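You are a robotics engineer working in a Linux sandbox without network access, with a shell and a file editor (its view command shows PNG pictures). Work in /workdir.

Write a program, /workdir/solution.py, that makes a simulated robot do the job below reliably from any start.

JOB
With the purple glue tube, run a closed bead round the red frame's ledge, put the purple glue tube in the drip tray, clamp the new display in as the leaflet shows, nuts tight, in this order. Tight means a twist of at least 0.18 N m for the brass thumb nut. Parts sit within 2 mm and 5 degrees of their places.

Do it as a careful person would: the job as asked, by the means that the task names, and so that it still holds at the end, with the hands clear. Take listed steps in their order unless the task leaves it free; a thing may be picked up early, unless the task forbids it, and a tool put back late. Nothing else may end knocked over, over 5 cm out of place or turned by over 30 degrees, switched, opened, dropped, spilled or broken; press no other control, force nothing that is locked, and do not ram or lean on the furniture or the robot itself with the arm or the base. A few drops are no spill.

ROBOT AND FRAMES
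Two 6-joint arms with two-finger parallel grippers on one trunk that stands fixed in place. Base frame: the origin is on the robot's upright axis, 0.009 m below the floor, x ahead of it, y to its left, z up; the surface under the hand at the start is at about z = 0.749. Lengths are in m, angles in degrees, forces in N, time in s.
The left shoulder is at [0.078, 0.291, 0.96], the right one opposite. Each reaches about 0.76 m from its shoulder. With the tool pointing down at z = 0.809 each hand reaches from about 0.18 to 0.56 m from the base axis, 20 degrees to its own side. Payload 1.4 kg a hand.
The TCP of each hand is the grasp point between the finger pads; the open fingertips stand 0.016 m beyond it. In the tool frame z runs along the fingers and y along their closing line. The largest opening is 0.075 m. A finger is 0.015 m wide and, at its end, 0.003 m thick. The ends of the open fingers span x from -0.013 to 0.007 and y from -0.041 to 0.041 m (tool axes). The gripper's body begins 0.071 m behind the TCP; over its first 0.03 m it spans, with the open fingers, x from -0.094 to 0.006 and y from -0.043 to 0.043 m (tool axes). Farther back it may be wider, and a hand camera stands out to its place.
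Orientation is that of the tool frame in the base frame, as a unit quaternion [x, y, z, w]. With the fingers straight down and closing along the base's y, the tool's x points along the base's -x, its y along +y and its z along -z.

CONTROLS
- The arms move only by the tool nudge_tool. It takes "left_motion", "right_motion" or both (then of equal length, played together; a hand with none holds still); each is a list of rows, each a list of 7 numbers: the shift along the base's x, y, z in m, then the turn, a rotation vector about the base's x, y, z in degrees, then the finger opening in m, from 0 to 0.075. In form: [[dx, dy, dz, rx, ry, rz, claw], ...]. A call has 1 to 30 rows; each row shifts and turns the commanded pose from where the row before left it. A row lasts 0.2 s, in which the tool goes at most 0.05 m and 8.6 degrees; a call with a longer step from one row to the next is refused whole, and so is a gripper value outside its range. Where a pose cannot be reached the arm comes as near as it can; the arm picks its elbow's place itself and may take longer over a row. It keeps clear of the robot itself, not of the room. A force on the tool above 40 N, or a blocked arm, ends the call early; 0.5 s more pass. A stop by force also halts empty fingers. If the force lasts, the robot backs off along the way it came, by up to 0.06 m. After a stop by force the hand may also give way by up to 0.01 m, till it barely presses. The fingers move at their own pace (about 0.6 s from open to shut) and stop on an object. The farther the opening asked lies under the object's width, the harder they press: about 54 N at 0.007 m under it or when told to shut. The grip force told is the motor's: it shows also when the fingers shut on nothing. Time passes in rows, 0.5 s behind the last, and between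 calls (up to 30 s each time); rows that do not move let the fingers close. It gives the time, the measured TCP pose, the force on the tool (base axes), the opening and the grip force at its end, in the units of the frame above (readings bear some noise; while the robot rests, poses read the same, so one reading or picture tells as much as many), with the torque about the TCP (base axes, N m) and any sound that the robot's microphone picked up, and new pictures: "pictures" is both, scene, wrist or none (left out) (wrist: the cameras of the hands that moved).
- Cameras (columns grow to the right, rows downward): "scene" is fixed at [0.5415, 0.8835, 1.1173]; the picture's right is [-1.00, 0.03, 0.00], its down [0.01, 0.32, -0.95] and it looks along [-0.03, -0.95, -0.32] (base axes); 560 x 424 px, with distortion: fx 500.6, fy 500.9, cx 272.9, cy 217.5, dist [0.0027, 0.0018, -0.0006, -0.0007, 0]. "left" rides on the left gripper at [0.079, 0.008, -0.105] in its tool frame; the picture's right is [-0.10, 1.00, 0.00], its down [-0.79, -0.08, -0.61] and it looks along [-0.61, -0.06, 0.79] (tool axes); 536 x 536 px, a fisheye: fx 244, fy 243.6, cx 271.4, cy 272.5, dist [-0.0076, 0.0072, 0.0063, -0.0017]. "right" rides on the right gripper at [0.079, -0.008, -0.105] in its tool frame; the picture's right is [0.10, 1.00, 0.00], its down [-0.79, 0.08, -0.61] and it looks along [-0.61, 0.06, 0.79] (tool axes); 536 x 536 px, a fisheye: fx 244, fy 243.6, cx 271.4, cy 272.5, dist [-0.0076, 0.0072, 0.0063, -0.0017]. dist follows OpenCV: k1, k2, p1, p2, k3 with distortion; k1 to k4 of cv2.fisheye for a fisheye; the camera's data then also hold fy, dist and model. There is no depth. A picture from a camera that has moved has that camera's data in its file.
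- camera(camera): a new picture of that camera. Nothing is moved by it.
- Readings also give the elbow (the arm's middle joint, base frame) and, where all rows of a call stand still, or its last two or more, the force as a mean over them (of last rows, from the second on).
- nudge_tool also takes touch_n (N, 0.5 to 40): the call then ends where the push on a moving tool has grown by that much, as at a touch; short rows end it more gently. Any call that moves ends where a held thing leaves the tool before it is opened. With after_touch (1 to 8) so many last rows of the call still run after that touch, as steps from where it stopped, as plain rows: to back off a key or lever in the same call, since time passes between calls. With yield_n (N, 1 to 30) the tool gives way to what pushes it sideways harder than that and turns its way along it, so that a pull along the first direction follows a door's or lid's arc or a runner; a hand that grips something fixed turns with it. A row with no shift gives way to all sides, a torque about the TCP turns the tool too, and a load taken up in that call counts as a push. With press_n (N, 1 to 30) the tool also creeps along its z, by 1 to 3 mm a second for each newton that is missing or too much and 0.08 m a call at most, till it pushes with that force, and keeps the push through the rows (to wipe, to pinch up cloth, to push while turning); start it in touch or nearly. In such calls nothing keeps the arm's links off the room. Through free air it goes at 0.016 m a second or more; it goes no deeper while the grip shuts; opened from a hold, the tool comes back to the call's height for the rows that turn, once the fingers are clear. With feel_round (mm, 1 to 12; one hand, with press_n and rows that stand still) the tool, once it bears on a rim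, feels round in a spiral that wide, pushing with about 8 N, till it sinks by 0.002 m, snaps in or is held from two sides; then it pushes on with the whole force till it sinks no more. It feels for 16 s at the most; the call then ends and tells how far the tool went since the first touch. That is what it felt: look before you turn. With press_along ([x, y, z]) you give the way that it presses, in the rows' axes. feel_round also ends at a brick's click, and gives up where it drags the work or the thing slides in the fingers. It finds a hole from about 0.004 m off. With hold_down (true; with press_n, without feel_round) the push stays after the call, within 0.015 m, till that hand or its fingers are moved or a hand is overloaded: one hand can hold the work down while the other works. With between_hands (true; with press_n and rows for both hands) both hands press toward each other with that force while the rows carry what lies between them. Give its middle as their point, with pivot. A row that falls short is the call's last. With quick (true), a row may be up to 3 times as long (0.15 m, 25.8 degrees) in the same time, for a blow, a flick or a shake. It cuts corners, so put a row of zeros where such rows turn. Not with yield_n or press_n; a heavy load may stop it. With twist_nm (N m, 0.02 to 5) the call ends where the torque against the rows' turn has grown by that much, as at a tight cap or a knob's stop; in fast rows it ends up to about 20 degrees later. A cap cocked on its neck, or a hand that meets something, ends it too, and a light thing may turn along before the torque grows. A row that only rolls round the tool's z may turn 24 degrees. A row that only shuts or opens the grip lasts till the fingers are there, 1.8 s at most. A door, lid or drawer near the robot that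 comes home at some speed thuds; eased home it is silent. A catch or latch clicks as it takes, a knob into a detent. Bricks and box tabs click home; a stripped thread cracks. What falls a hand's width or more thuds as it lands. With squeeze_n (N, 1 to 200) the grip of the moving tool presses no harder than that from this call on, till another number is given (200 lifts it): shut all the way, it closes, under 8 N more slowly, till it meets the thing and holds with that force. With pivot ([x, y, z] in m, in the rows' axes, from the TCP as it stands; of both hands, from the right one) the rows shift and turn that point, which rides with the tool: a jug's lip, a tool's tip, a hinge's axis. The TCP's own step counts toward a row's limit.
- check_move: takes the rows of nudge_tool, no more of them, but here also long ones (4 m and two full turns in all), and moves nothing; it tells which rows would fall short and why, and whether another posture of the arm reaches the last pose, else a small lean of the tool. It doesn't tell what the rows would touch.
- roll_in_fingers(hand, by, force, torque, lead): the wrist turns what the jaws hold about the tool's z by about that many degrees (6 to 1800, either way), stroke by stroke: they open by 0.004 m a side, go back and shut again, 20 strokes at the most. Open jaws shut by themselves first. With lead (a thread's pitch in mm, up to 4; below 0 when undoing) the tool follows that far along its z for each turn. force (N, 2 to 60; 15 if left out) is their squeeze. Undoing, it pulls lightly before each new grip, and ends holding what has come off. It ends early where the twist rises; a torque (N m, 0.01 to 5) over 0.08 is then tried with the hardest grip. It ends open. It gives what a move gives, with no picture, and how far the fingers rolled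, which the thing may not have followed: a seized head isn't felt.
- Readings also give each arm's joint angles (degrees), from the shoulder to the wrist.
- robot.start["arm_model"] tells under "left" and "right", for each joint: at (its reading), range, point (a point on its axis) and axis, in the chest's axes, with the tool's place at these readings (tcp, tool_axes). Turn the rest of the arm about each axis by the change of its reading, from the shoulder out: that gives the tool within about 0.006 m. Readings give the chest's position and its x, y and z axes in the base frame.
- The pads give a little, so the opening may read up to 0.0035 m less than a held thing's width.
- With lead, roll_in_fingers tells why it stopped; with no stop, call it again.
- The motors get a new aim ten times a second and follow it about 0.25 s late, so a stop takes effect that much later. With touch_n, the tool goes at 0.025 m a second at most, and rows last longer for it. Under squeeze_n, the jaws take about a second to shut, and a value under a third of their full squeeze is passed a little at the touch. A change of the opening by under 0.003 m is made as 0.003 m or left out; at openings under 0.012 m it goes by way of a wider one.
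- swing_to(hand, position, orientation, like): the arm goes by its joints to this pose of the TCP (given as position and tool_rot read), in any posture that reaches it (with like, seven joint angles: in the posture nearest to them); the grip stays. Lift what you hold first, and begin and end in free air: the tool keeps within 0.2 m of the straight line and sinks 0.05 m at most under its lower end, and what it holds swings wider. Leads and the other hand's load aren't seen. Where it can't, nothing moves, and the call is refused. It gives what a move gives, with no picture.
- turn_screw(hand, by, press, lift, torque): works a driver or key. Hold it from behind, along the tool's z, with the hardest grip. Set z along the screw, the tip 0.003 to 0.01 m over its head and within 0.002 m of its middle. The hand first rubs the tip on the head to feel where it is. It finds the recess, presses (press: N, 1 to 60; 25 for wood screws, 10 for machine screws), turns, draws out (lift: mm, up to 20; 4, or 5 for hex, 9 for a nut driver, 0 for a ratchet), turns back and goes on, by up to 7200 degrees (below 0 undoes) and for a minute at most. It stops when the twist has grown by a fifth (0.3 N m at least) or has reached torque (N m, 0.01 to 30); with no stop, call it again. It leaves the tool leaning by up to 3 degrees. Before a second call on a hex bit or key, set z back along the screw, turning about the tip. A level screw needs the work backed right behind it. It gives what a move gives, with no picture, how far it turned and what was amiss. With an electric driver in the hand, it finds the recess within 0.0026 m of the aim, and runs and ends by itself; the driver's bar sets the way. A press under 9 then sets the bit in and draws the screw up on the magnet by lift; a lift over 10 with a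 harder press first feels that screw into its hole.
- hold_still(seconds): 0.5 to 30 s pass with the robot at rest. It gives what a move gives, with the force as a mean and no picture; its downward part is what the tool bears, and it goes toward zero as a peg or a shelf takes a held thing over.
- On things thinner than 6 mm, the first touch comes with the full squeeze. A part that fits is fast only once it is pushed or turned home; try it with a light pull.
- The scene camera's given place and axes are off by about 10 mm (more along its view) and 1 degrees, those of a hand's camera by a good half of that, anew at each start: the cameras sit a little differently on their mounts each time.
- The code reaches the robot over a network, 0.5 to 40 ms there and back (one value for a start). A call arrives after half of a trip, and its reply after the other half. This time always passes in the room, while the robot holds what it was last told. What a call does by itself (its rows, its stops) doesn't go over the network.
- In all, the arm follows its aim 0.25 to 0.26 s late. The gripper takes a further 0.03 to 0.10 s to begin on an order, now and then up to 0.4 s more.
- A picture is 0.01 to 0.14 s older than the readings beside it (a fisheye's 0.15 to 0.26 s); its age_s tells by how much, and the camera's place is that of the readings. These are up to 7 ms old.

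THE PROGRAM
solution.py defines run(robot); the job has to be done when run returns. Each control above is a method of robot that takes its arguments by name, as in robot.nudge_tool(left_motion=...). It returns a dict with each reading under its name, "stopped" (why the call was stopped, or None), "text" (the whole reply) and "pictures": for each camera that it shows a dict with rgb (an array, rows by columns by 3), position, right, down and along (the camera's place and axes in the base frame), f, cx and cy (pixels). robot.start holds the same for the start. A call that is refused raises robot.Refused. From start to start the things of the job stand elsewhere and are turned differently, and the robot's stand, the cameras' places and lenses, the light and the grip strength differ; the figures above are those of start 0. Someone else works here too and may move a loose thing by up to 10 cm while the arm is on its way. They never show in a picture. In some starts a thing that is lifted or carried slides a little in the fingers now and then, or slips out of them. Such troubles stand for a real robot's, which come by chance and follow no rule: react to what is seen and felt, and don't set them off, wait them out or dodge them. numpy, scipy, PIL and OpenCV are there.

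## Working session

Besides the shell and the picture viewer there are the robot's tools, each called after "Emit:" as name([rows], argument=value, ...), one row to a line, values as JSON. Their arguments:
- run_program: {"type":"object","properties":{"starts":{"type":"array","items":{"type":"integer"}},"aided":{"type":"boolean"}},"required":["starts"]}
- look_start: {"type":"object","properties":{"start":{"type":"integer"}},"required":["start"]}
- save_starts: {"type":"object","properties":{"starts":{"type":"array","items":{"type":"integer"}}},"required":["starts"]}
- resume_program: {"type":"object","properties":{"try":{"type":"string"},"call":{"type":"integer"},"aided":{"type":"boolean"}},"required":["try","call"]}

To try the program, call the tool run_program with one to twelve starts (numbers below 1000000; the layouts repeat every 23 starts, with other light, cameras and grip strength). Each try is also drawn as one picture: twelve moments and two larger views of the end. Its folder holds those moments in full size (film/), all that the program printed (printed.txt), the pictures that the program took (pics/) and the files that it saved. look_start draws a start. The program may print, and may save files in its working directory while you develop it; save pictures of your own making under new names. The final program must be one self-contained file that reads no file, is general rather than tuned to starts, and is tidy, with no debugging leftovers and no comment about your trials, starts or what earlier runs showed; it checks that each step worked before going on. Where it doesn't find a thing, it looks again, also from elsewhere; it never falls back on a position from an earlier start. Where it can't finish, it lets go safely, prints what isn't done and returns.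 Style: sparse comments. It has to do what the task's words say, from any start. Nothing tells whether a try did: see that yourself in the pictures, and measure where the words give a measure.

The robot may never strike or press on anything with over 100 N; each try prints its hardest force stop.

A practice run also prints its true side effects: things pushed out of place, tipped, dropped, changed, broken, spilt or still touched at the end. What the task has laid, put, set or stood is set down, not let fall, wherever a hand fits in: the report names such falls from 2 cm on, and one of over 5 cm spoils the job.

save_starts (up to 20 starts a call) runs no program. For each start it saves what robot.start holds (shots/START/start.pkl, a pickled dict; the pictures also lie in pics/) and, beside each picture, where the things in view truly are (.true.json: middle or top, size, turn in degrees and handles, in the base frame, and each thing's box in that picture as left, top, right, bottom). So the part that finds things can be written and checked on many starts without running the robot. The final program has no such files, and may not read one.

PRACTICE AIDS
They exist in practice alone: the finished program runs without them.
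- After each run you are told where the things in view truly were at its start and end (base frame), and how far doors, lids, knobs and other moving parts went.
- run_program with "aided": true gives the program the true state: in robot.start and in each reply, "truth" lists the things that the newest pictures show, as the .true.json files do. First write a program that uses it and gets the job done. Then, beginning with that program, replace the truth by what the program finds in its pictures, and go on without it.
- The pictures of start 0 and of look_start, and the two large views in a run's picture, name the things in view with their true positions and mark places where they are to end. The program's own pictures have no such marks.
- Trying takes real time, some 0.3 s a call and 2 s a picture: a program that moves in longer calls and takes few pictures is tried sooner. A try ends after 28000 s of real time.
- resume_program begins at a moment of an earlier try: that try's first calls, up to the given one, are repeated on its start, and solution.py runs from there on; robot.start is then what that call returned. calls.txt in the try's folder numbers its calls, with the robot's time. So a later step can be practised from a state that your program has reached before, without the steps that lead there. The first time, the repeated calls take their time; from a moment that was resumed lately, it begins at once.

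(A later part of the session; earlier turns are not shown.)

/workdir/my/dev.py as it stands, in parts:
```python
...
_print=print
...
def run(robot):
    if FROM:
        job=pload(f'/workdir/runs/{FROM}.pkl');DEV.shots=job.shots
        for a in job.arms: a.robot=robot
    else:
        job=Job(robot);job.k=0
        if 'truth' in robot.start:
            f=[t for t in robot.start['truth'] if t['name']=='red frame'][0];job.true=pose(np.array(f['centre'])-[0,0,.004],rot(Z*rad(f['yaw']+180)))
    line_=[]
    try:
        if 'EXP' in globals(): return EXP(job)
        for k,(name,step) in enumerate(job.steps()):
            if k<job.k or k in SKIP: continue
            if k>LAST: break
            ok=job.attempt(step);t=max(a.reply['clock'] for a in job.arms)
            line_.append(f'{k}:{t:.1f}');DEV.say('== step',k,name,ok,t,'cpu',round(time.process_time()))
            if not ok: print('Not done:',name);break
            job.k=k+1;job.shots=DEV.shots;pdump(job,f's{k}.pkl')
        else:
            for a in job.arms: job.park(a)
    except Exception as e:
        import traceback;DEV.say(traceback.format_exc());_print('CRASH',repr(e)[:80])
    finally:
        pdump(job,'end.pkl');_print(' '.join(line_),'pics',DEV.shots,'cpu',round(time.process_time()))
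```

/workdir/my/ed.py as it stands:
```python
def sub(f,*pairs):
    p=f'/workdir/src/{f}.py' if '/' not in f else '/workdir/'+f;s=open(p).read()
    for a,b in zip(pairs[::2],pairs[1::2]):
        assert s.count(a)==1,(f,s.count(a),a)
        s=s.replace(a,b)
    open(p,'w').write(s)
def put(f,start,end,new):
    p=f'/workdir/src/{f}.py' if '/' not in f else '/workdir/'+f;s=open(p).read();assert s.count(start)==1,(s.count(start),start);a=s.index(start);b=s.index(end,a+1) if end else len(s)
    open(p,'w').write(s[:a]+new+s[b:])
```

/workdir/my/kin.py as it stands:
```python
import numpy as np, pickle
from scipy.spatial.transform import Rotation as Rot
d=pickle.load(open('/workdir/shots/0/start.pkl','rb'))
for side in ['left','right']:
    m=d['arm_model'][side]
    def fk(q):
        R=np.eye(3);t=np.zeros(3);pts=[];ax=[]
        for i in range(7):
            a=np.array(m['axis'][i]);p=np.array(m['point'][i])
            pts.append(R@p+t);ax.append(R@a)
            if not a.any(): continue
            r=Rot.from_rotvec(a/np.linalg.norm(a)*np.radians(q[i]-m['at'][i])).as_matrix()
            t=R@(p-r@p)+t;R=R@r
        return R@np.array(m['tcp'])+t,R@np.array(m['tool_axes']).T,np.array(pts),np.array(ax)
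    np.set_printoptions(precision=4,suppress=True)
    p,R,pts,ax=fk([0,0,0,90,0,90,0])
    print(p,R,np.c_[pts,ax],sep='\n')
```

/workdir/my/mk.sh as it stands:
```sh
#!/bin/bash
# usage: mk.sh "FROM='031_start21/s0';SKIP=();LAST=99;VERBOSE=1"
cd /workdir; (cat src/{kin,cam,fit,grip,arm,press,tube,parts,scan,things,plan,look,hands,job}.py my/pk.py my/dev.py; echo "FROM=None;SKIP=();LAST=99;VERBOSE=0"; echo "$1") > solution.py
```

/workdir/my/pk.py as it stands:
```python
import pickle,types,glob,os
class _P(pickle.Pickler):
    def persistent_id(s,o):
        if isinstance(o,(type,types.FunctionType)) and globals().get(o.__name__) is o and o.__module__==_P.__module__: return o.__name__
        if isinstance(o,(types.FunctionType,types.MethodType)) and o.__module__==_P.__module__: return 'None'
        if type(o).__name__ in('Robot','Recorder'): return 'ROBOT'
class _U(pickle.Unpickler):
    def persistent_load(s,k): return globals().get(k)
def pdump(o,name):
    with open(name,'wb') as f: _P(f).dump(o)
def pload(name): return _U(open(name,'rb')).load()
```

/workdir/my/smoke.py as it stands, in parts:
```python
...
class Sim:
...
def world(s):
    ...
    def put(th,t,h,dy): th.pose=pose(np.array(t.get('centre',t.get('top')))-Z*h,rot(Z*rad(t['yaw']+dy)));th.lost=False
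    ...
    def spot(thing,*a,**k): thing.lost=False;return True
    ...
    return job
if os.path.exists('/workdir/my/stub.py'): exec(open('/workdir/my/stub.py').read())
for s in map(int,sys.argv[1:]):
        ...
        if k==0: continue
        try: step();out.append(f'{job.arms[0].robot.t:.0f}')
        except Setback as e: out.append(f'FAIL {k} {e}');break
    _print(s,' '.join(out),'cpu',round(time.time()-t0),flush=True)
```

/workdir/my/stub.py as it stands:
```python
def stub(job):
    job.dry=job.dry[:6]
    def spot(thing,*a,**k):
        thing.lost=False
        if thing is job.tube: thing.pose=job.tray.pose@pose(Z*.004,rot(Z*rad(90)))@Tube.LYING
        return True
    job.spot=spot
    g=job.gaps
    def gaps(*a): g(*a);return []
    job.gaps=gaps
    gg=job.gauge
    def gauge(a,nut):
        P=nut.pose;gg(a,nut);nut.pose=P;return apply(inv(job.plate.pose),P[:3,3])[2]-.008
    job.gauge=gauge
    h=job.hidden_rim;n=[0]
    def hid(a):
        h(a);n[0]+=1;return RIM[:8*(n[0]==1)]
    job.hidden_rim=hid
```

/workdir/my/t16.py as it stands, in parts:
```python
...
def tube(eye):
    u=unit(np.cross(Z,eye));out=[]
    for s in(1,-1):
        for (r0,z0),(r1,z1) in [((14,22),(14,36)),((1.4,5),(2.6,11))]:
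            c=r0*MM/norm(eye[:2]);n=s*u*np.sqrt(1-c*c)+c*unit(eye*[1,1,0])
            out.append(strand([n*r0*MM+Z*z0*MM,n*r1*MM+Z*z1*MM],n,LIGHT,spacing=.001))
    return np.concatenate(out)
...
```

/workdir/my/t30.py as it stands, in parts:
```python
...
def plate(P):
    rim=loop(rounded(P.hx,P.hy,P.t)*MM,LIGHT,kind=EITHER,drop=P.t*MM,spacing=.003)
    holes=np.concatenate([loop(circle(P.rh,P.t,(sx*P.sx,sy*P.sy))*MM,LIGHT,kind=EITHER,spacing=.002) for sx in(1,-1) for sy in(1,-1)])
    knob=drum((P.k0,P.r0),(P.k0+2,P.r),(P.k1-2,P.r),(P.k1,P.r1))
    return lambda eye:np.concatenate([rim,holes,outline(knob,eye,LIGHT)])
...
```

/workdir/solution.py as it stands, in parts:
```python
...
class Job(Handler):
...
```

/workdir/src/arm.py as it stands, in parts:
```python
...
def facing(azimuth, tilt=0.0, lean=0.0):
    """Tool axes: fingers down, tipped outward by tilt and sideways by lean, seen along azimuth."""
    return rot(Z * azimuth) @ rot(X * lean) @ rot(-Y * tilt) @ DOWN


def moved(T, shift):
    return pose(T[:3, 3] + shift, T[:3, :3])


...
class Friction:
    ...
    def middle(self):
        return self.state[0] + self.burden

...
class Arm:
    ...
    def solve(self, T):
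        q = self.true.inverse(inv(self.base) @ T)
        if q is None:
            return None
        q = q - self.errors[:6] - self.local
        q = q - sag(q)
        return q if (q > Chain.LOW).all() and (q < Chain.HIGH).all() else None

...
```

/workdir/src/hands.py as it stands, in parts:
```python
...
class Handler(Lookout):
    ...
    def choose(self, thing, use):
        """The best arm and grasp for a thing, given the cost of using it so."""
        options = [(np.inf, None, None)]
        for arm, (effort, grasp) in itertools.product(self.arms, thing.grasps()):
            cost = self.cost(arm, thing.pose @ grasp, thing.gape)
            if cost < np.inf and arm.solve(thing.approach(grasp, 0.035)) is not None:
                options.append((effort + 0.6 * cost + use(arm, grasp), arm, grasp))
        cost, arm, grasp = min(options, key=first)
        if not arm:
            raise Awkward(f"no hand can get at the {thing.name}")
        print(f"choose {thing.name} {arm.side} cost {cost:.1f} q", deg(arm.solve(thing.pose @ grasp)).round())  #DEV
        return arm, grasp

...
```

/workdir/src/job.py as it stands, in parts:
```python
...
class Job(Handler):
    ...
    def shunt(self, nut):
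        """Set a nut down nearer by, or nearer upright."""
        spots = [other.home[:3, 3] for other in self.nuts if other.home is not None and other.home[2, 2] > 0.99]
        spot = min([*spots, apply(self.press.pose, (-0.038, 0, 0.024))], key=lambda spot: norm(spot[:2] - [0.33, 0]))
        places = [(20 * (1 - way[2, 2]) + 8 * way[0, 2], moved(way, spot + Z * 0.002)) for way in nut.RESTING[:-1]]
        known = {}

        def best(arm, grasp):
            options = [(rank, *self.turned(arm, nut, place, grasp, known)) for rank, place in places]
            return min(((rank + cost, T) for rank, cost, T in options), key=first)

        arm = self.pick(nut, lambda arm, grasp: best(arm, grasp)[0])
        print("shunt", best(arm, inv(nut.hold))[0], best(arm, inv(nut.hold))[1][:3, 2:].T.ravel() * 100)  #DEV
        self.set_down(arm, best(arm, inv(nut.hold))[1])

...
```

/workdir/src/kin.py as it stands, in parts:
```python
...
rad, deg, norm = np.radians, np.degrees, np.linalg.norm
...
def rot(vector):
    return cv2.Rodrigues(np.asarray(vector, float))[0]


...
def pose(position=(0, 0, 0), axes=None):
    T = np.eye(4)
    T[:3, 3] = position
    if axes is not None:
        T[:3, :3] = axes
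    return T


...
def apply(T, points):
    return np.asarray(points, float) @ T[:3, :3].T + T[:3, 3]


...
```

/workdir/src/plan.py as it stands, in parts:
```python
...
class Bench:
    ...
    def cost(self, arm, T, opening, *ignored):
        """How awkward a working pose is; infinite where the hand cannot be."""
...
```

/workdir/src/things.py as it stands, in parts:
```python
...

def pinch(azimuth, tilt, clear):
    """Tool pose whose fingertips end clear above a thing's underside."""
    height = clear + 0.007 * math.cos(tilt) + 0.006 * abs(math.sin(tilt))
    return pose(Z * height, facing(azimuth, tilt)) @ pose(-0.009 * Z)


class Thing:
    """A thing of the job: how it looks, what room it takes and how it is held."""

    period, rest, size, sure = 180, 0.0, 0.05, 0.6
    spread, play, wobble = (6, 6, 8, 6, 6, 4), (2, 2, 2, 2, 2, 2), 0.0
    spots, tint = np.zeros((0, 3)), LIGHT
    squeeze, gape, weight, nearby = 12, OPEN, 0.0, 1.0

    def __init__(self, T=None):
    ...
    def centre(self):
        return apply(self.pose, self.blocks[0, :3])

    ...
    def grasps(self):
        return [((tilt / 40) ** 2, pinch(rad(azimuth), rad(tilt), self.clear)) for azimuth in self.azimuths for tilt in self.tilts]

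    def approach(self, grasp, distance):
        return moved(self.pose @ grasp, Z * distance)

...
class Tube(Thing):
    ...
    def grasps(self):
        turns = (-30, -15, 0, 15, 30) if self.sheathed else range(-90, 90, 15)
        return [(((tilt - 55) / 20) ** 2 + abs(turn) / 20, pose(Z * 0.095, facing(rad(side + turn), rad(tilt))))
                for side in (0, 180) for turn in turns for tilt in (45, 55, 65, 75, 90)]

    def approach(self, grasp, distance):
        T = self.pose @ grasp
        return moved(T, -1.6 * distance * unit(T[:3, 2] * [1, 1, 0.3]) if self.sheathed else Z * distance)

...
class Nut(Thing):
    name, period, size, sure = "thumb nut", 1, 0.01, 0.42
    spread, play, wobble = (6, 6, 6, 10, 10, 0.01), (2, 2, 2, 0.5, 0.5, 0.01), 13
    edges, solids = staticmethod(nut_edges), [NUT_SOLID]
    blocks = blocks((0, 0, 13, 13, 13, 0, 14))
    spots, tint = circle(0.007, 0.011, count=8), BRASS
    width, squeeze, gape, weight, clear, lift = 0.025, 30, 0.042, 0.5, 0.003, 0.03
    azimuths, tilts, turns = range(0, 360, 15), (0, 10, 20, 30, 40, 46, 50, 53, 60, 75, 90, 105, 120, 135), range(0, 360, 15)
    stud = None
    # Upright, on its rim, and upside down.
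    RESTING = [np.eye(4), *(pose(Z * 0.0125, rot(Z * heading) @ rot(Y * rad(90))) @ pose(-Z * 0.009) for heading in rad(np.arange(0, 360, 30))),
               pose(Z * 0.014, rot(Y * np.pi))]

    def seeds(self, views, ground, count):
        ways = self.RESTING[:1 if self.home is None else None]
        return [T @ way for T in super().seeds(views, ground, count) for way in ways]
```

```bash
cd /workdir/my && python3 - <<'E'
from ed import *
sub('my/smoke.py','''        try: step();out.append(f'{job.arms[0].robot.t:.0f}')
''','''        try:
            for n in range(4):
                try: step();break
                except Awkward:
                    out.append('awk')
                    if n==3: raise
            out.append(f'{job.arms[0].robot.t:.0f}')
''')
sub('my/stub.py','    job.gaps=gaps','''    job.gaps=gaps
    if os.environ.get('TUMBLE'):
        rng=np.random.default_rng(int(job.press.pose[0,3]*1e4))
        for n in job.nuts[1:]:
            if n.pose is not None: n.home=n.pose;n.pose=pose([*n.pose[:2,3],job.table])@Nut.RESTING[min(13,rng.integers(1,18))]''')
E
python3 smoke.py 0; grep -E "shunt|choose thumb" /tmp/smoke0/detail.txt;  (TUMBLE=1 python3 smoke.py 21 3 & TUMBLE=1 python3 smoke.py 16 11; wait); grep -E "shunt|choose thumb" /tmp/smoke21/detail.txt
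```

```text
0 145 170 271 331 407 472 628 687 852 awk awk awk awk FAIL 10 no hand can get at the thumb nut cpu 15
[78] choose thumb nut left cost 0.9 q [ -15.   49.   -7.   52.   20. -101.]
[96] choose thumb nut left cost 0.4 q [-62.  62. -30.  58.  -1.  96.]
21 132 163 260 314 381 awk awk awk awk FAIL 6 no hand can get at the thumb nut cpu 10
16 135 163 255 309 370 awk 485 639 awk awk awk awk FAIL 8 no hand can get at the thumb nut cpu 14
3 132 156 239 292 364 awk 479 639 awk awk awk awk FAIL 8 no hand can get at the thumb nut cpu 11
11 137 166 256 315 387 460 617 684 838 awk 953 1114 1177 1331 1381 cpu 21
[156] choose thumb nut right cost 17.5 q [ 26.  70. -38.  59.  34.  21.]
[159] shunt 13.221225344251783 [-86.6  50.    0.   43.4  -0.8  76.2]
[159] choose thumb nut right cost 3.0 q [ 54.  46.  14.  11. -28. -96.]
```

```bash
cd /workdir/my && cat ../src/kin.py | sed -n '/^class Chain/,$p' && cat > t72.py <<'E'
import sys
L=sys.argv[1:];sys.argv=['x','99']
exec(open('/workdir/my/smoke.py').read().split('for s in map(int')[0])
for s in map(int,L):
  job=world(s)
  for n in job.nuts:
    if n.pose is None: _print('none');continue
    out=[]
    for a in job.arms:
        c=[(job.cost(a,n.pose@g,n.gape),a.solve(n.approach(g,.035)) is not None,round(deg(math.acos(-g[2,2])))) for e,g in n.grasps()]
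        out.append((sum(x[0]<np.inf for x in c),sorted({x[2] for x in c if x[0]<np.inf and x[1]})))
    _print(s,n.pose[:3,3]*100,n.pose[:3,2],out)
E
python3 t72.py 0 ; TUMBLE=1 python3 t72.py 21 3
```

```text
class Chain:
    """Closed-form kinematics of one arm: yaw, three pitches, wrist yaw, roll."""

    SHOULDER, UPPER, FORE, FORE_UP, WRIST, HAND, CRANK = 0.02, 0.264, 0.245, 0.06, 0.074, 0.1662, 0.044
    TOOL = np.array([[0.0, 0, 1], [0, 1, 0], [-1, 0, 0]])
    LOW = rad([-140, -80, -72, -86, -86, -116])
    HIGH = rad([140, 112, 80, 86, 86, 116])

    def __init__(self, side, start):
        self.side = side
        self.sign = np.array([-1, 1, 1, 1, 1, -1] if side == "left" else [1, 1, 1, 1, -1, 1])
        points = start["arm_model"][side]["point"]
        self.foot = np.array([*points[0][:2], points[1][2]]) + start["chest position"]

    def joints(self, reply):
        told = np.delete(reply[self.side + "_joint angles"], 2) - [0, 0, 90, 0, 90, 0]
        return rad(told) * self.sign

    def links(self, q):
        R = rot(Z * q[0])
        shoulder = self.foot + R[:, 0] * self.SHOULDER
        R = R @ rot(Y * q[1])
        elbow = shoulder + R[:, 2] * self.UPPER
        R = R @ rot(Y * q[2])
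        wrist = elbow + R @ [self.FORE, 0, self.FORE_UP]
        R = R @ rot(Y * q[3])
        knuckle = wrist + R[:, 0] * self.WRIST
        R = R @ rot(Z * q[4]) @ rot(X * q[5])
        return [shoulder, elbow, wrist, knuckle], pose(knuckle + R @ [self.HAND, 0, -self.CRANK], R @ self.TOOL)

    def forward(self, q):
        return self.links(q)[1]

    def inverse(self, T):
        w = T[:3, 3] - self.HAND * T[:3, 2] - self.CRANK * T[:3, 0] - self.foot
        yaw = math.atan2(w[1], w[0])
        M = rot(-Z * yaw) @ T[:3, :3] @ self.TOOL.T
        pitch = math.atan2(-M[2, 0], M[0, 0])
        r = math.hypot(w[0], w[1]) - self.SHOULDER - self.WRIST * math.cos(pitch)
        h = w[2] + self.WRIST * math.sin(pitch)
        fore = math.hypot(self.FORE, self.FORE_UP)
        c = (r * r + h * h - self.UPPER ** 2 - fore ** 2) / (2 * self.UPPER * fore)
        if abs(c) > 1:
            return None
        bend = math.acos(c)
        lift = math.atan2(r, h) - math.atan2(fore * math.sin(bend), self.UPPER + fore * c)
        elbow = bend - math.atan2(self.FORE, self.FORE_UP)
        return np.array([yaw, lift, elbow, pitch - lift - elbow,
                         math.asin(np.clip(M[1, 0], -1, 1)), math.atan2(-M[1, 2], M[1, 1])])
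0 [48.1 20.3 75.2] [0. 0. 1.] [(np.int64(29), [0, 10, 20, 30, 40, 46, 50, 53]), (np.int64(4), [46, 50, 53])]
0 [70.7  4.5 74.9] [0. 0. 1.] [(np.int64(1), [50]), (0, [])]
0 [ 33.3 -11.7  74.9] [0. 0. 1.] [(np.int64(103), [0, 10, 20, 30, 40, 46, 50, 53]), (np.int64(110), [0, 10, 20, 30, 40, 46, 50, 53])]
0 [ 50.  -32.   74.9] [0. 0. 1.] [(0, []), (np.int64(110), [0, 10, 20, 30, 40, 46, 50, 53])]
21 [ 34.6 -32.6  73.8] [0. 0. 1.] [(np.int64(7), [50, 53]), (np.int64(106), [0, 10, 20, 30, 40, 46, 50, 53])]
21 [29. -5. 75.] [-0.5  0.9  0. ] [(0, []), (np.int64(25), [50, 53, 60, 75, 90, 105, 120, 135])]
21 [ 27.2 -23.4  75.2] [ 0.  0. -1.] [(0, []), (0, [])]
21 [31.4 12.9 75.2] [ 0.  0. -1.] [(0, []), (0, [])]
3 [40.7 12.9 74.8] [0. 0. 1.] [(np.int64(107), [0, 10, 20, 30, 40, 46, 50, 53]), (np.int64(62), [20, 30, 40, 46, 50, 53])]
3 [ 40.7 -21.3  76.1] [ 0.  0. -1.] [(0, []), (0, [])]
3 [41.7 -0.4 75.9] [1. 0. 0.] [(np.int64(14), [75, 90, 105, 120, 135]), (np.int64(14), [75, 90, 105, 120, 135])]
3 [ 41.3 -29.9  75.9] [ 0.5 -0.9  0. ] [(0, []), (np.int64(25), [50, 53, 60, 75, 90, 105, 120, 135])]
```

```bash
cd /workdir/my && cat > t73.py <<'E'
import sys
L=sys.argv[1:];sys.argv=['x','99']
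exec(open('/workdir/my/smoke.py').read().split('for s in map(int')[0])
job=world(0);n=job.nuts[1];a=job.arms[0]
for t in job.things: _print(t.name,t.centre[:2]*100,end='; ')
_print()
for stage in (0,1):
  if stage: job.tube.pose=job.tray.pose@pose(Z*.004,rot(Z*rad(90)))@Tube.LYING;job.plate.pose=moved(job.press.pose,Z*.0155)
  for tilt in (40,43,46,50,53):
    row=[]
    for az in range(-55,20,5):
        g=pinch(rad(az),rad(tilt),.003);T=moved(g,n.pose[:3,3]);c=job.cost(a,T,n.gape)
        row.append('  r ' if a.solve(T) is None else '  c ' if c==np.inf else '%4.0f'%c)
    _print(tilt,''.join(row))
E
python3 t73.py
```

```text
press [50.6  7.7]; glue stand [61.9  1.2]; glue tube [61.9  1.2]; drip tray [69.2 20.5]; display [47.6 34.5]; rubber pad [58.  32.8]; press plate [ 50.7 -11.2]; thumb nut [48.1 20.3]; thumb nut [70.7  4.5]; thumb nut [ 33.3 -11.7]; thumb nut [ 50. -32.]; 
40   r   r   r   r   r   r   r   r   r   r   r   r   r   r   r 
43   r   r   r   r   r   r   r   r   r   r   r   r   r   r   r 
46   r   r   r   r   r   r   r   r   r   r   r   r   r   r   r 
50   r   r   r   r   r   10   9  c   c   r   r   r   r   r   r 
53   r   r   r    8  c   c   c   c   c   c   c   c   r   r   r 
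40   r   r   r   r   r   r   r   r   r   r   r   r   r   r   r 
43   r   r   r   r   r   r   r   r   r   r   r   r   r   r   r 
46   r   r   r   r   r   r   r   r   r   r   r   r   r   r   r 
50   r   r   r   r   r   10  c   c   c   r   r   r   r   r   r 
53   r   r   r    8  c   c   c   c   c   c   c   c   r   r   r 
```

```bash
cd /workdir/my && python3 - <<'E'
from ed import *
put('hands','        options = [(np.inf, None, None)]','        if not arm:','''        options = [(effort + 0.6 * self.cost(arm, thing.pose @ grasp, thing.gape), arm, grasp)
                   for arm, (effort, grasp) in itertools.product(self.arms, thing.grasps())]
        best = np.inf, None, None
        for cost, arm, grasp in sorted(options, key=first):
            if cost < best[0] and arm.solve(thing.approach(grasp, 0.035)) is not None:
                best = min(best, (cost + use(arm, grasp), arm, grasp), key=first)
        cost, arm, grasp = best
''')
put('things','def pinch(','class Thing','''def pinch(azimuth, tilt, clear, bite=0.007):
    """Tool pose whose fingertips end clear above a thing's underside and by bite past its middle."""
    height = clear + 0.007 * math.cos(tilt) + 0.006 * abs(math.sin(tilt))
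    return pose(Z * height, facing(azimuth, tilt)) @ pose(Z * (bite - 0.016))


''')
put('things','    azimuths, tilts, turns = range(0, 360, 15)',None,'''    turns = range(0, 360, 15)
    stud = None

    @staticmethod
    def on_rim(heading):
        return pose(Z * 0.0125, rot(Z * rad(heading)) @ rot(Y * rad(90))) @ pose(-Z * 0.009)

    def seeds(self, views, ground, count):
        ways = [np.eye(4)]
        if self.home is not None:
            ways += [*map(self.on_rim, range(0, 360, 30)), pose(Z * 0.014, rot(Y * np.pi))]
        return [T @ way for T in super().seeds(views, ground, count) for way in ways]

    def grasps(self):
        usual = itertools.product(self.turns, (0, 10, 20, 30, 40, 46, 50, 55, 60, 75, 90, 110, 130, 143, -130), [0.007])
        far = itertools.product(range(0, 360, 4), (46, 49, 52, 54), [0.003])
        return [(min(abs(tilt) / 40, 1.5) ** 2 + 500 * (0.007 - bite), pinch(rad(azimuth), rad(tilt), self.clear, bite))
                for azimuth, tilt, bite in (*usual, *far)]
''')
sub('job','''        spot = min([*spots, apply(self.press.pose, (-0.038, 0, 0.024))], key=lambda spot: norm(spot[:2] - [0.33, 0]))
        places = [(20 * (1 - way[2, 2]) + 8 * way[0, 2], moved(way, spot + Z * 0.002)) for way in nut.RESTING[:-1]]
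''','''        spots.append(apply(self.press.pose, (-0.038, 0, 0.024)))
        ways = [(0, np.eye(4)), *((20, nut.on_rim(heading)) for heading in range(45, 360, 90))]
        places = [(rank + 20 * norm(spot[:2] - [0.33, 0]), moved(way, spot + Z * 0.002)) for rank, way in ways for spot in spots]
''')
E
python3 smoke.py 0; grep -E "shunt|choose thumb" /tmp/smoke0/detail.txt;  (TUMBLE=1 python3 smoke.py 21 3 & TUMBLE=1 python3 smoke.py 16 11; wait); grep -E "shunt|choose thumb" /tmp/smoke21/detail.txt
```

```text
0 145 170 271 331 407 472 628 687 852 908 1076 1145 1299 1351 cpu 21
[78] choose thumb nut left cost 0.9 q [ -15.   49.   -7.   52.   20. -101.]
[96] choose thumb nut left cost 0.4 q [-62.  62. -30.  58.  -1.  96.]
[113] choose thumb nut left cost 6.4 q [-17.  83. -59.  14. -22.  16.]
[131] choose thumb nut right cost 1.3 q [  5.  38.  23.   2. -30.  44.]
[156] choose thumb nut right cost 17.5 q [ 26.  70. -38.  59.  34.  21.]
[159] shunt 13.221225344251783 [-86.6  50.    0.   43.4  -0.8  76.2]
[159] choose thumb nut right cost 3.0 q [ 54.  46.  14.  11. -28. -96.]Traceback (most recent call last):
  File "/workdir/my/smoke.py", line 57, in <module>
    t0=time.time();job=world(s);out=[];DEV.say('#### layout',s)
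                       ~~~~~^^^
  File "/workdir/my/smoke.py", line 53, in world
    if 'stub' in globals(): stub(job)
                            ~~~~^^^^^
  File "<string>", line 14, in stub
AttributeError: type object 'Nut' has no attribute 'RESTING'
Traceback (most recent call last):
  File "/workdir/my/smoke.py", line 57, in <module>
    t0=time.time();job=world(s);out=[];DEV.say('#### layout',s)
                       ~~~~~^^^
  File "/workdir/my/smoke.py", line 53, in world
    if 'stub' in globals(): stub(job)
                            ~~~~^^^^^
  File "<string>", line 14, in stub
AttributeError: type object 'Nut' has no attribute 'RESTING'
```

```bash
cd /workdir/my && sed -i 's/Nut.RESTING\[min(13,rng.integers(1,18))\]/(Nut.on_rim(rng.uniform(0,360)) if rng.random()<.65 else pose(Z*.014,rot(Y*np.pi)))/' stub.py; (TUMBLE=1 python3 smoke.py 21 3 & TUMBLE=1 python3 smoke.py 16 11; wait); grep -E "shunt|choose thumb" /tmp/smoke21/detail.txt | tr -s ' '
```

```text
16 135 163 255 309 370 awk awk awk awk FAIL 6 no hand can get at the thumb nut cpu 16
21 132 163 260 314 381 awk 495 651 awk 764 918 FAIL 10 no clear way for the right arm cpu 32
11 137 166 256 315 387 awk 512 669 739 889 awk awk 1047 1205 1271 1424 1473 cpu 25
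3 132 156 239 292 364 awk 479 639 awk awk awk awk FAIL 8 no hand can get at the thumb nut cpu 13
[78] choose thumb nut left cost 24.3 q [-25. 24. 46. 3. -18. 6.]
[81] shunt 21.8555059517598 [ 70.7 -70.7 0. 28. -3.6 75.2]
[81] choose thumb nut right cost 2.3 q [24. 44. 28. 19. 39. 64.]
[98] choose thumb nut right cost 24.0 q [ 32. 31. 45. -5. 48. -65.]
[101] shunt 21.52397651830181 [ 70.7 -70.7 0. 28. -3.6 75.2]
[101] choose thumb nut right cost 2.5 q [24. 44. 28. 19. 39. 64.]
[118] choose thumb nut right cost 2.0 q [-25. 34. 67. -7. 40. 85.]
[197] choose thumb nut right cost 24.7 q [ 30. 41. 26. -17. 34. -33.]
[200] shunt 22.22559206282182 [ 70.7 -70.7 0. 42. 0.2 76.2]
[200] choose thumb nut right cost 3.0 q [ 23. 61. -17. 45. 34. 64.]
```

```bash
cd /workdir/my && python3 - <<'E'
from ed import *
sub('my/dev.py',"        job=Job(robot);job.k=0\n","        job=Job(robot);job.k=0\n        if globals().get('SHORT'): job.dry=[0,1,30,31]\n",
"    line_=[]\n","    line_=[]\n    if globals().get('SHORT'): Job.gaps=lambda *a:[]\n")
E
./mk.sh "SHORT=1;DEV.tries=4"
```

```text
(no output)
```

Emit:
run_program(starts=[16,0,5,8,11,17,18,21], aided=true)

```text
start 16: the program ran to its end; ended at 279 s after 190 calls; force stops 0; side effects: none; picture: runs/040_start16/film.png
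truly, at the start (base frame, m): purple glue tube middle [0.556, -0.089, 0.828], turned -22.0 degrees; red frame middle [0.392, 0.015, 0.754], turned 175.0 degrees; drip top [0.592, 0.101, 0.743], turned -109.0 degrees; new display middle [0.347, 0.254, 0.752], turned -176.0 degrees; rubber press pad middle [0.452, 0.261, 0.756], turned -86.0 degrees; clear press plate middle [0.397, -0.209, 0.769], turned -99.0 degrees; brass thumb nut middle [0.308, -0.059, 0.749], turned -27.0 degrees; brass thumb nut middle [0.338, -0.347, 0.746], turned 145.0 degrees; brass thumb nut middle [0.586, -0.194, 0.746], turned 139.0 degrees; brass thumb nut middle [0.278, -0.181, 0.752], turned 30.0 degrees; clamp rest middle [0.343, -0.201, 0.745], turned -99.0 degrees; display rest middle [0.397, 0.258, 0.745], turned -86.0 degrees; glue stand middle [0.556, -0.089, 0.77], turned -112.0 degrees; teal mister middle [0.378, -0.451, 0.793], turned -95.0 degrees; blue swab tube middle [0.479, -0.445, 0.78], turned -95.0 degrees; drip tray middle [0.592, 0.101, 0.748], turned -109.0 degrees
truly, at the end (base frame, m): purple glue tube middle [0.588, 0.098, 0.754], turned -4.0 degrees; red frame middle [0.392, 0.015, 0.754], turned 175.0 degrees; drip top [0.592, 0.101, 0.743], turned -109.0 degrees; new display middle [0.347, 0.254, 0.752], turned -176.0 degrees; clear press plate middle [0.397, -0.209, 0.769], turned -99.0 degrees; brass thumb nut middle [0.308, -0.059, 0.749], turned -27.0 degrees; brass thumb nut middle [0.338, -0.347, 0.746], turned 145.0 degrees; brass thumb nut middle [0.586, -0.194, 0.746], turned 139.0 degrees; brass thumb nut middle [0.278, -0.181, 0.752], turned 30.0 degrees; drip tray middle [0.592, 0.101, 0.748], turned -109.0 degrees; teal mister middle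 [0.378, -0.451, 0.793], turned -95.0 degrees; yellow lens brush middle [0.361, -0.53, 0.791], turned -95.0 degrees; cleaning caddy middle [0.251, -0.519, 0.756], turned -95.0 degrees; leaflet middle [0.781, 0.008, 0.871], turned -94.0 degrees; orange squeegee middle [0.364, -0.605, 0.77], turned -75.0 degrees; blue swab tube middle [0.479, -0.445, 0.78], turned -95.0 degrees
Not done: the glue tube into the drip tray
0:87.5 1:218.2 2:279.0 pics 44 cpu 31

start 0: the program ran to its end; ended at 869 s after 696 calls; force stops 0; side effects: dp frame is still touched; dp display is still touched; picture: runs/040_start0/film.png
truly, at the start (base frame, m): purple glue tube middle [0.619, 0.012, 0.838], turned 13.0 degrees; red frame middle [0.506, 0.077, 0.764], turned 174.0 degrees; drip top [0.692, 0.205, 0.753], turned -94.0 degrees; new display middle [0.476, 0.345, 0.762], turned 170.0 degrees; rubber press pad middle [0.58, 0.328, 0.766], turned -100.0 degrees; clear press plate middle [0.507, -0.112, 0.779], turned 179.0 degrees; brass thumb nut middle [0.481, 0.203, 0.759], turned -50.0 degrees; brass thumb nut middle [0.707, 0.045, 0.756], turned -76.0 degrees; brass thumb nut middle [0.333, -0.117, 0.756], turned 22.0 degrees; brass thumb nut middle [0.5, -0.32, 0.756], turned -46.0 degrees; clamp rest middle [0.497, -0.158, 0.755], turned -96.0 degrees; display rest middle [0.525, 0.337, 0.755], turned -100.0 degrees; glue stand middle [0.619, 0.012, 0.78], turned -77.0 degrees; teal mister middle [0.489, -0.388, 0.803], turned -96.0 degrees
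truly, at the end (base frame, m): purple glue tube middle [0.683, 0.216, 0.764], turned -8.0 degrees; red frame middle [0.506, 0.077, 0.764], turned 174.0 degrees; drip top [0.692, 0.206, 0.753], turned -94.0 degrees; new display middle [0.505, 0.078, 0.77], turned 174.0 degrees; rubber press pad middle [0.58, 0.328, 0.766], turned -100.0 degrees; clear press plate middle [0.507, -0.112, 0.779], turned 179.0 degrees; brass thumb nut middle [0.481, 0.203, 0.759], turned -50.0 degrees; brass thumb nut middle [0.707, 0.045, 0.756], turned -76.0 degrees; brass thumb nut middle [0.333, -0.117, 0.756], turned 22.0 degrees; glue stand middle [0.619, 0.012, 0.78], turned -77.0 degrees; drip tray middle [0.692, 0.206, 0.758], turned -94.0 degrees; clamp rest middle [0.497, -0.158, 0.755], turned -96.0 degrees; display rest middle [0.525, 0.337, 0.755], turned -100.0 degrees; leaflet middle [0.878, 0.072, 0.881], turned -100.0 degrees
Not done: the display into the frame
0:87.2 1:226.6 2:254.1 3:868.7 pics 109 cpu 42

start 5: the program ran to its end; ended at 240 s after 167 calls; force stops 0; side effects: none; picture: runs/040_start5/film.png
truly, at the start (base frame, m): purple glue tube middle [0.708, 0.135, 0.828], turned -2.0 degrees; red frame middle [0.524, 0.125, 0.754], turned -178.0 degrees; drip top [0.682, 0.348, 0.743], turned -82.0 degrees; new display middle [0.414, 0.364, 0.752], turned -177.0 degrees; rubber press pad middle [0.519, 0.369, 0.756], turned -87.0 degrees; clear press plate middle [0.661, -0.105, 0.767], turned -121.0 degrees; brass thumb nut middle [0.43, 0.107, 0.746], turned 158.0 degrees; brass thumb nut middle [0.439, 0.043, 0.746], turned 52.0 degrees; brass thumb nut middle [0.365, -0.161, 0.746], turned 171.0 degrees; brass thumb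 nut middle [0.46, -0.269, 0.746], turned 162.0 degrees; cleaning caddy middle [0.453, -0.422, 0.756], turned -88.0 degrees; yellow lens brush middle [0.563, -0.419, 0.791], turned -88.0 degrees; teal mister middle [0.57, -0.338, 0.793], turned -88.0 degrees; display rest middle [0.464, 0.367, 0.745], turned -87.0 degrees; orange squeegee middle [0.575, -0.493, 0.77], turned -68.0 degrees; red dust blower middle [0.672, -0.405, 0.798], turned -88.0 degrees
truly, at the end (base frame, m): purple glue tube middle [0.672, 0.353, 0.754], turned -1.0 degrees; red frame middle [0.524, 0.125, 0.754], turned -178.0 degrees; drip top [0.682, 0.348, 0.743], turned -82.0 degrees; new display middle [0.414, 0.364, 0.752], turned -177.0 degrees; rubber press pad middle [0.519, 0.369, 0.756], turned -87.0 degrees; clear press plate middle [0.661, -0.105, 0.767], turned -121.0 degrees; brass thumb nut middle [0.43, 0.107, 0.746], turned 158.0 degrees; brass thumb nut middle [0.439, 0.043, 0.746], turned 52.0 degrees; brass thumb nut middle [0.365, -0.161, 0.746], turned 171.0 degrees; brass thumb nut middle [0.46, -0.269, 0.746], turned 162.0 degrees; drip tray middle [0.682, 0.348, 0.748], turned -82.0 degrees; display rest middle [0.464, 0.367, 0.745], turned -87.0 degrees; leaflet middle [0.889, 0.269, 0.871], turned -93.0 degrees; blue port board middle [0.563, 0.656, 0.754], turned -88.0 degrees; glue stand middle [0.708, 0.135, 0.77], turned -92.0 degrees; clamp rest middle [0.547, -0.109, 0.745], turned -88.0 degrees
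Not done: the glue tube into the drip tray
0:87.7 1:208.1 2:240.3 pics 38 cpu 24

start 8: the program ran to its end; ended at 550 s after 393 calls; force stops 0; side effects: none; picture: runs/040_start8/film.png
truly, at the start (base frame, m): purple glue tube middle [0.709, 0.163, 0.825], turned -28.0 degrees; red frame middle [0.528, 0.149, 0.751], turned -177.0 degrees; drip top [0.698, 0.374, 0.739], turned -83.0 degrees; new display middle [0.449, 0.401, 0.749], turned 175.0 degrees; rubber press pad middle [0.553, 0.391, 0.752], turned -95.0 degrees; clear press plate middle [0.685, -0.05, 0.761], turned -176.0 degrees; brass thumb nut middle [0.384, 0.22, 0.742], turned -153.0 degrees; brass thumb nut middle [0.54, -0.134, 0.748], turned -44.0 degrees; brass thumb nut middle [0.453, 0.055, 0.742], turned -116.0 degrees; brass thumb nut middle [0.524, -0.243, 0.742], turned 36.0 degrees; cleaning caddy middle [0.466, -0.4, 0.752], turned -87.0 degrees; display rest middle [0.499, 0.396, 0.742], turned -95.0 degrees; yellow lens brush middle [0.576, -0.394, 0.788], turned -87.0 degrees; teal mister middle [0.582, -0.313, 0.79], turned -87.0 degrees; orange squeegee middle [0.59, -0.468, 0.766], turned -67.0 degrees; red dust blower middle [0.685, -0.378, 0.794], turned -87.0 degrees
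truly, at the end (base frame, m): purple glue tube middle [0.688, 0.369, 0.751], turned 4.0 degrees; red frame middle [0.527, 0.149, 0.751], turned -177.0 degrees; drip top [0.697, 0.374, 0.739], turned -83.0 degrees; new display middle [0.527, 0.152, 0.755], turned -177.0 degrees; rubber press pad middle [0.527, 0.149, 0.76], turned 93.0 degrees; clear press plate middle [0.685, -0.05, 0.761], turned -176.0 degrees; brass thumb nut middle [0.384, 0.22, 0.742], turned -153.0 degrees; brass thumb nut middle [0.54, -0.134, 0.748], turned -44.0 degrees; brass thumb nut middle [0.453, 0.055, 0.742], turned -116.0 degrees; brass thumb nut middle [0.524, -0.243, 0.742], turned 36.0 degrees; glue stand middle [0.708, 0.163, 0.767], turned -118.0 degrees; clamp rest middle [0.532, -0.078, 0.742], turned -86.0 degrees; display rest middle [0.499, 0.396, 0.742], turned -95.0 degrees; drip tray middle [0.697, 0.374, 0.744], turned -83.0 degrees; leaflet middle [0.918, 0.253, 0.868], turned -87.0 degrees; teal mister middle [0.582, -0.313, 0.79], turned -87.0 degrees
Not done: the press plate over the studs
0:88.6 1:215.9 2:249.5 3:442.2 4:539.3 5:550.0 pics 70 cpu 35

start 11: the program ran to its end; ended at 2219 s after 1364 calls; force stops 0; side effects: none; picture: runs/040_start11/film.png
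truly, at the start (base frame, m): purple glue tube middle [0.564, 0.116, 0.836], turned 2.0 degrees; red frame middle [0.435, 0.145, 0.762], turned -177.0 degrees; drip top [0.638, 0.289, 0.75], turned -87.0 degrees; new display middle [0.374, 0.383, 0.76], turned -173.0 degrees; rubber press pad middle [0.478, 0.396, 0.763], turned -83.0 degrees; clear press plate middle [0.53, -0.164, 0.774], turned 103.0 degrees; brass thumb nut middle [0.277, -0.043, 0.753], turned 131.0 degrees; brass thumb nut middle [0.521, 0.005, 0.754], turned -101.0 degrees; brass thumb nut middle [0.646, -0.029, 0.753], turned -66.0 degrees; brass thumb nut middle [0.312, 0.075, 0.753], turned 142.0 degrees; cleaning caddy middle [0.37, -0.404, 0.763], turned -87.0 degrees; yellow lens brush middle [0.48, -0.399, 0.799], turned -87.0 degrees; teal mister middle [0.486, -0.318, 0.801], turned -87.0 degrees; orange squeegee middle [0.493, -0.473, 0.777], turned -67.0 degrees; display rest middle [0.424, 0.389, 0.753], turned -83.0 degrees; glue stand middle [0.564, 0.116, 0.777], turned -88.0 degrees
truly, at the end (base frame, m): purple glue tube middle [0.637, 0.294, 0.762], turned -8.0 degrees; red frame middle [0.435, 0.145, 0.762], turned -177.0 degrees; drip top [0.638, 0.289, 0.75], turned -87.0 degrees; new display middle [0.435, 0.145, 0.764], turned -178.0 degrees; rubber press pad middle [0.435, 0.145, 0.77], turned -88.0 degrees; clear press plate middle [0.436, 0.144, 0.791], turned 93.0 degrees; brass thumb nut middle [0.388, 0.077, 0.789], turned 149.0 degrees; brass thumb nut middle [0.482, 0.213, 0.788], turned -158.0 degrees; brass thumb nut middle [0.488, 0.081, 0.788], turned -150.0 degrees; brass thumb nut middle [0.382, 0.209, 0.789], turned 45.0 degrees; cleaning caddy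 middle [0.37, -0.404, 0.763], turned -87.0 degrees; display rest middle [0.424, 0.389, 0.753], turned -83.0 degrees; yellow lens brush middle [0.48, -0.399, 0.799], turned -87.0 degrees; orange squeegee middle [0.493, -0.473, 0.777], turned -67.0 degrees; teal mister middle [0.486, -0.318, 0.801], turned -87.0 degrees; blue port board middle [0.468, 0.676, 0.762], turned -87.0 degrees
0:93.1 1:219.8 2:256.0 3:365.8 4:452.1 5:763.5 6:854.2 7:1067.1 8:1160.9 9:1348.1 10:1443.5 11:1672.9 12:1765.1 13:1958.5 14:2216.0 pics 203 cpu 77

start 17: the program ran to its end; ended at 308 s after 215 calls; force stops 0; side effects: none; picture: runs/040_start17/film.png
truly, at the start (base frame, m): purple glue tube middle [0.671, -0.072, 0.829], turned -5.0 degrees; red frame middle [0.487, -0.005, 0.755], turned -177.0 degrees; drip top [0.643, 0.126, 0.744], turned 82.0 degrees; new display middle [0.386, 0.244, 0.753], turned 176.0 degrees; rubber press pad middle [0.491, 0.236, 0.757], turned -94.0 degrees; clear press plate middle [0.465, -0.221, 0.769], turned -91.0 degrees; brass thumb nut middle [0.407, 0.017, 0.749], turned -108.0 degrees; brass thumb nut middle [0.397, -0.372, 0.747], turned 88.0 degrees; brass thumb nut middle [0.399, 0.075, 0.747], turned 113.0 degrees; brass thumb nut middle [0.387, -0.092, 0.747], turned -61.0 degrees; display rest middle [0.436, 0.24, 0.746], turned -94.0 degrees; clamp rest middle [0.581, -0.258, 0.746], turned -89.0 degrees; drip tray middle [0.643, 0.126, 0.749], turned 82.0 degrees; glue stand middle [0.671, -0.072, 0.771], turned -95.0 degrees
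truly, at the end (base frame, m): purple glue tube middle [0.404, 0.124, 0.751], turned -72.0 degrees; red frame middle [0.487, -0.004, 0.755], turned -177.0 degrees; drip top [0.643, 0.126, 0.744], turned 82.0 degrees; new display middle [0.386, 0.244, 0.753], turned 176.0 degrees; rubber press pad middle [0.491, 0.236, 0.757], turned -94.0 degrees; clear press plate middle [0.465, -0.221, 0.769], turned -91.0 degrees; brass thumb nut middle [0.407, 0.017, 0.749], turned -108.0 degrees; brass thumb nut middle [0.397, -0.372, 0.747], turned 88.0 degrees; brass thumb nut middle [0.399, 0.075, 0.747], turned 113.0 degrees; brass thumb nut middle [0.387, -0.092, 0.747], turned -61.0 degrees; display rest middle [0.436, 0.24, 0.746], turned -94.0 degrees; drip tray middle [0.643, 0.126, 0.749], turned 82.0 degrees; glue stand middle [0.671, -0.072, 0.771], turned -95.0 degrees; clamp rest middle [0.581, -0.258, 0.746], turned -89.0 degrees; teal mister middle [0.537, -0.468, 0.794], turned -87.0 degrees; blue swab tube middle [0.636, -0.448, 0.781], turned -87.0 degrees
Not done: the bead of glue
0:94.7 1:307.8 pics 37 cpu 25

start 18: the program ran to its end; ended at 321 s after 233 calls; force stops 0; side effects: dp glue is still touched; picture: runs/040_start18/film.png
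truly, at the start (base frame, m): purple glue tube middle [0.626, -0.12, 0.838], turned -45.0 degrees; red frame middle [0.48, -0.039, 0.765], turned 174.0 degrees; drip top [0.668, 0.141, 0.753], turned -93.0 degrees; new display middle [0.423, 0.176, 0.763], turned 177.0 degrees; rubber press pad middle [0.528, 0.17, 0.766], turned -93.0 degrees; clear press plate middle [0.586, -0.299, 0.777], turned 155.0 degrees; brass thumb nut middle [0.404, -0.026, 0.759], turned -98.0 degrees; brass thumb nut middle [0.393, -0.405, 0.756], turned -114.0 degrees; brass thumb nut middle [0.443, -0.184, 0.762], turned 100.0 degrees; brass thumb nut middle [0.351, -0.052, 0.756], turned -55.0 degrees; display rest middle [0.473, 0.173, 0.756], turned -93.0 degrees; cleaning caddy middle [0.334, -0.571, 0.766], turned -96.0 degrees; yellow lens brush middle [0.443, -0.583, 0.802], turned -96.0 degrees; teal mister middle [0.461, -0.504, 0.804], turned -96.0 degrees; orange squeegee middle [0.445, -0.659, 0.78], turned -76.0 degrees; blue swab tube middle [0.562, -0.5, 0.79], turned -96.0 degrees
truly, at the end (base frame, m): purple glue tube middle [0.501, 0.021, 0.846], turned -29.0 degrees; red frame middle [0.48, -0.039, 0.765], turned 174.0 degrees; drip top [0.668, 0.141, 0.753], turned -93.0 degrees; new display middle [0.423, 0.176, 0.763], turned 177.0 degrees; rubber press pad middle [0.528, 0.17, 0.766], turned -93.0 degrees; clear press plate middle [0.586, -0.299, 0.777], turned 155.0 degrees; brass thumb nut middle [0.404, -0.026, 0.759], turned -98.0 degrees; brass thumb nut middle [0.393, -0.405, 0.756], turned -114.0 degrees; brass thumb nut middle [0.443, -0.184, 0.762], turned 100.0 degrees; brass thumb nut middle [0.351, -0.052, 0.756], turned -55.0 degrees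; display rest middle [0.473, 0.173, 0.756], turned -93.0 degrees; glue stand middle [0.626, -0.12, 0.78], turned -135.0 degrees; clamp rest middle [0.47, -0.274, 0.756], turned -96.0 degrees; drip tray middle [0.668, 0.141, 0.758], turned -93.0 degrees; leaflet middle [0.822, 0.02, 0.882], turned -98.0 degrees; teal mister middle [0.461, -0.504, 0.804], turned -96.0 degrees
Not done: the bead of glue
0:90.1 1:321.3 pics 37 cpu 26

start 21: the program ran to its end; ended at 2982 s after 1816 calls; force stops 0; side effects: none; picture: runs/040_start21/film.png
truly, at the start (base frame, m): purple glue tube middle [0.571, -0.009, 0.827], turned -19.0 degrees; red frame middle [0.411, 0.048, 0.754], turned -179.0 degrees; drip top [0.555, 0.175, 0.742], turned -73.0 degrees; new display middle [0.298, 0.295, 0.752], turned 179.0 degrees; rubber press pad middle [0.403, 0.293, 0.755], turned -91.0 degrees; clear press plate middle [0.541, -0.16, 0.768], turned 13.0 degrees; brass thumb nut middle [0.346, -0.326, 0.745], turned 74.0 degrees; brass thumb nut middle [0.286, -0.042, 0.745], turned 67.0 degrees; brass thumb nut middle [0.272, -0.234, 0.745], turned 43.0 degrees; brass thumb nut middle [0.314, 0.129, 0.745], turned 165.0 degrees; clamp rest middle [0.443, -0.187, 0.745], turned -93.0 degrees; display rest middle [0.348, 0.294, 0.745], turned -91.0 degrees; drip tray middle [0.555, 0.175, 0.747], turned -73.0 degrees; glue stand middle [0.571, -0.009, 0.769], turned -109.0 degrees; teal mister middle [0.448, -0.417, 0.793], turned -89.0 degrees; blue swab tube middle [0.548, -0.4, 0.779], turned -89.0 degrees
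truly, at the end (base frame, m): purple glue tube middle [0.552, 0.18, 0.753], turned 3.0 degrees; red frame middle [0.412, 0.05, 0.755], turned 180.0 degrees; drip top [0.555, 0.175, 0.742], turned -73.0 degrees; new display middle [0.412, 0.049, 0.758], turned -180.0 degrees; rubber press pad middle [0.411, 0.048, 0.763], turned 90.0 degrees; clear press plate middle [0.412, 0.047, 0.784], turned 91.0 degrees; brass thumb nut middle [0.462, -0.018, 0.78], turned 173.0 degrees; brass thumb nut middle [0.36, 0.113, 0.783], turned -3.0 degrees; brass thumb nut middle [0.362, -0.019, 0.78], turned 132.0 degrees; brass thumb nut middle [0.46, 0.114, 0.783], turned 6.0 degrees; drip tray middle [0.555, 0.175, 0.747], turned -73.0 degrees; glue stand middle [0.571, -0.009, 0.769], turned -109.0 degrees; display rest middle [0.348, 0.294, 0.745], turned -91.0 degrees; yellow lens brush middle [0.439, -0.497, 0.791], turned -89.0 degrees; cleaning caddy middle [0.329, -0.499, 0.755], turned -89.0 degrees; teal mister middle [0.448, -0.417, 0.793], turned -89.0 degrees
Not done: the thumb nuts tight
0:90.5 1:214.1 2:249.7 3:388.4 4:479.3 5:595.6 6:671.6 7:786.0 8:892.1 9:1120.8 10:1190.8 11:1436.1 12:1544.9 13:1630.2 14:2981.9 pics 235 cpu 97
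```

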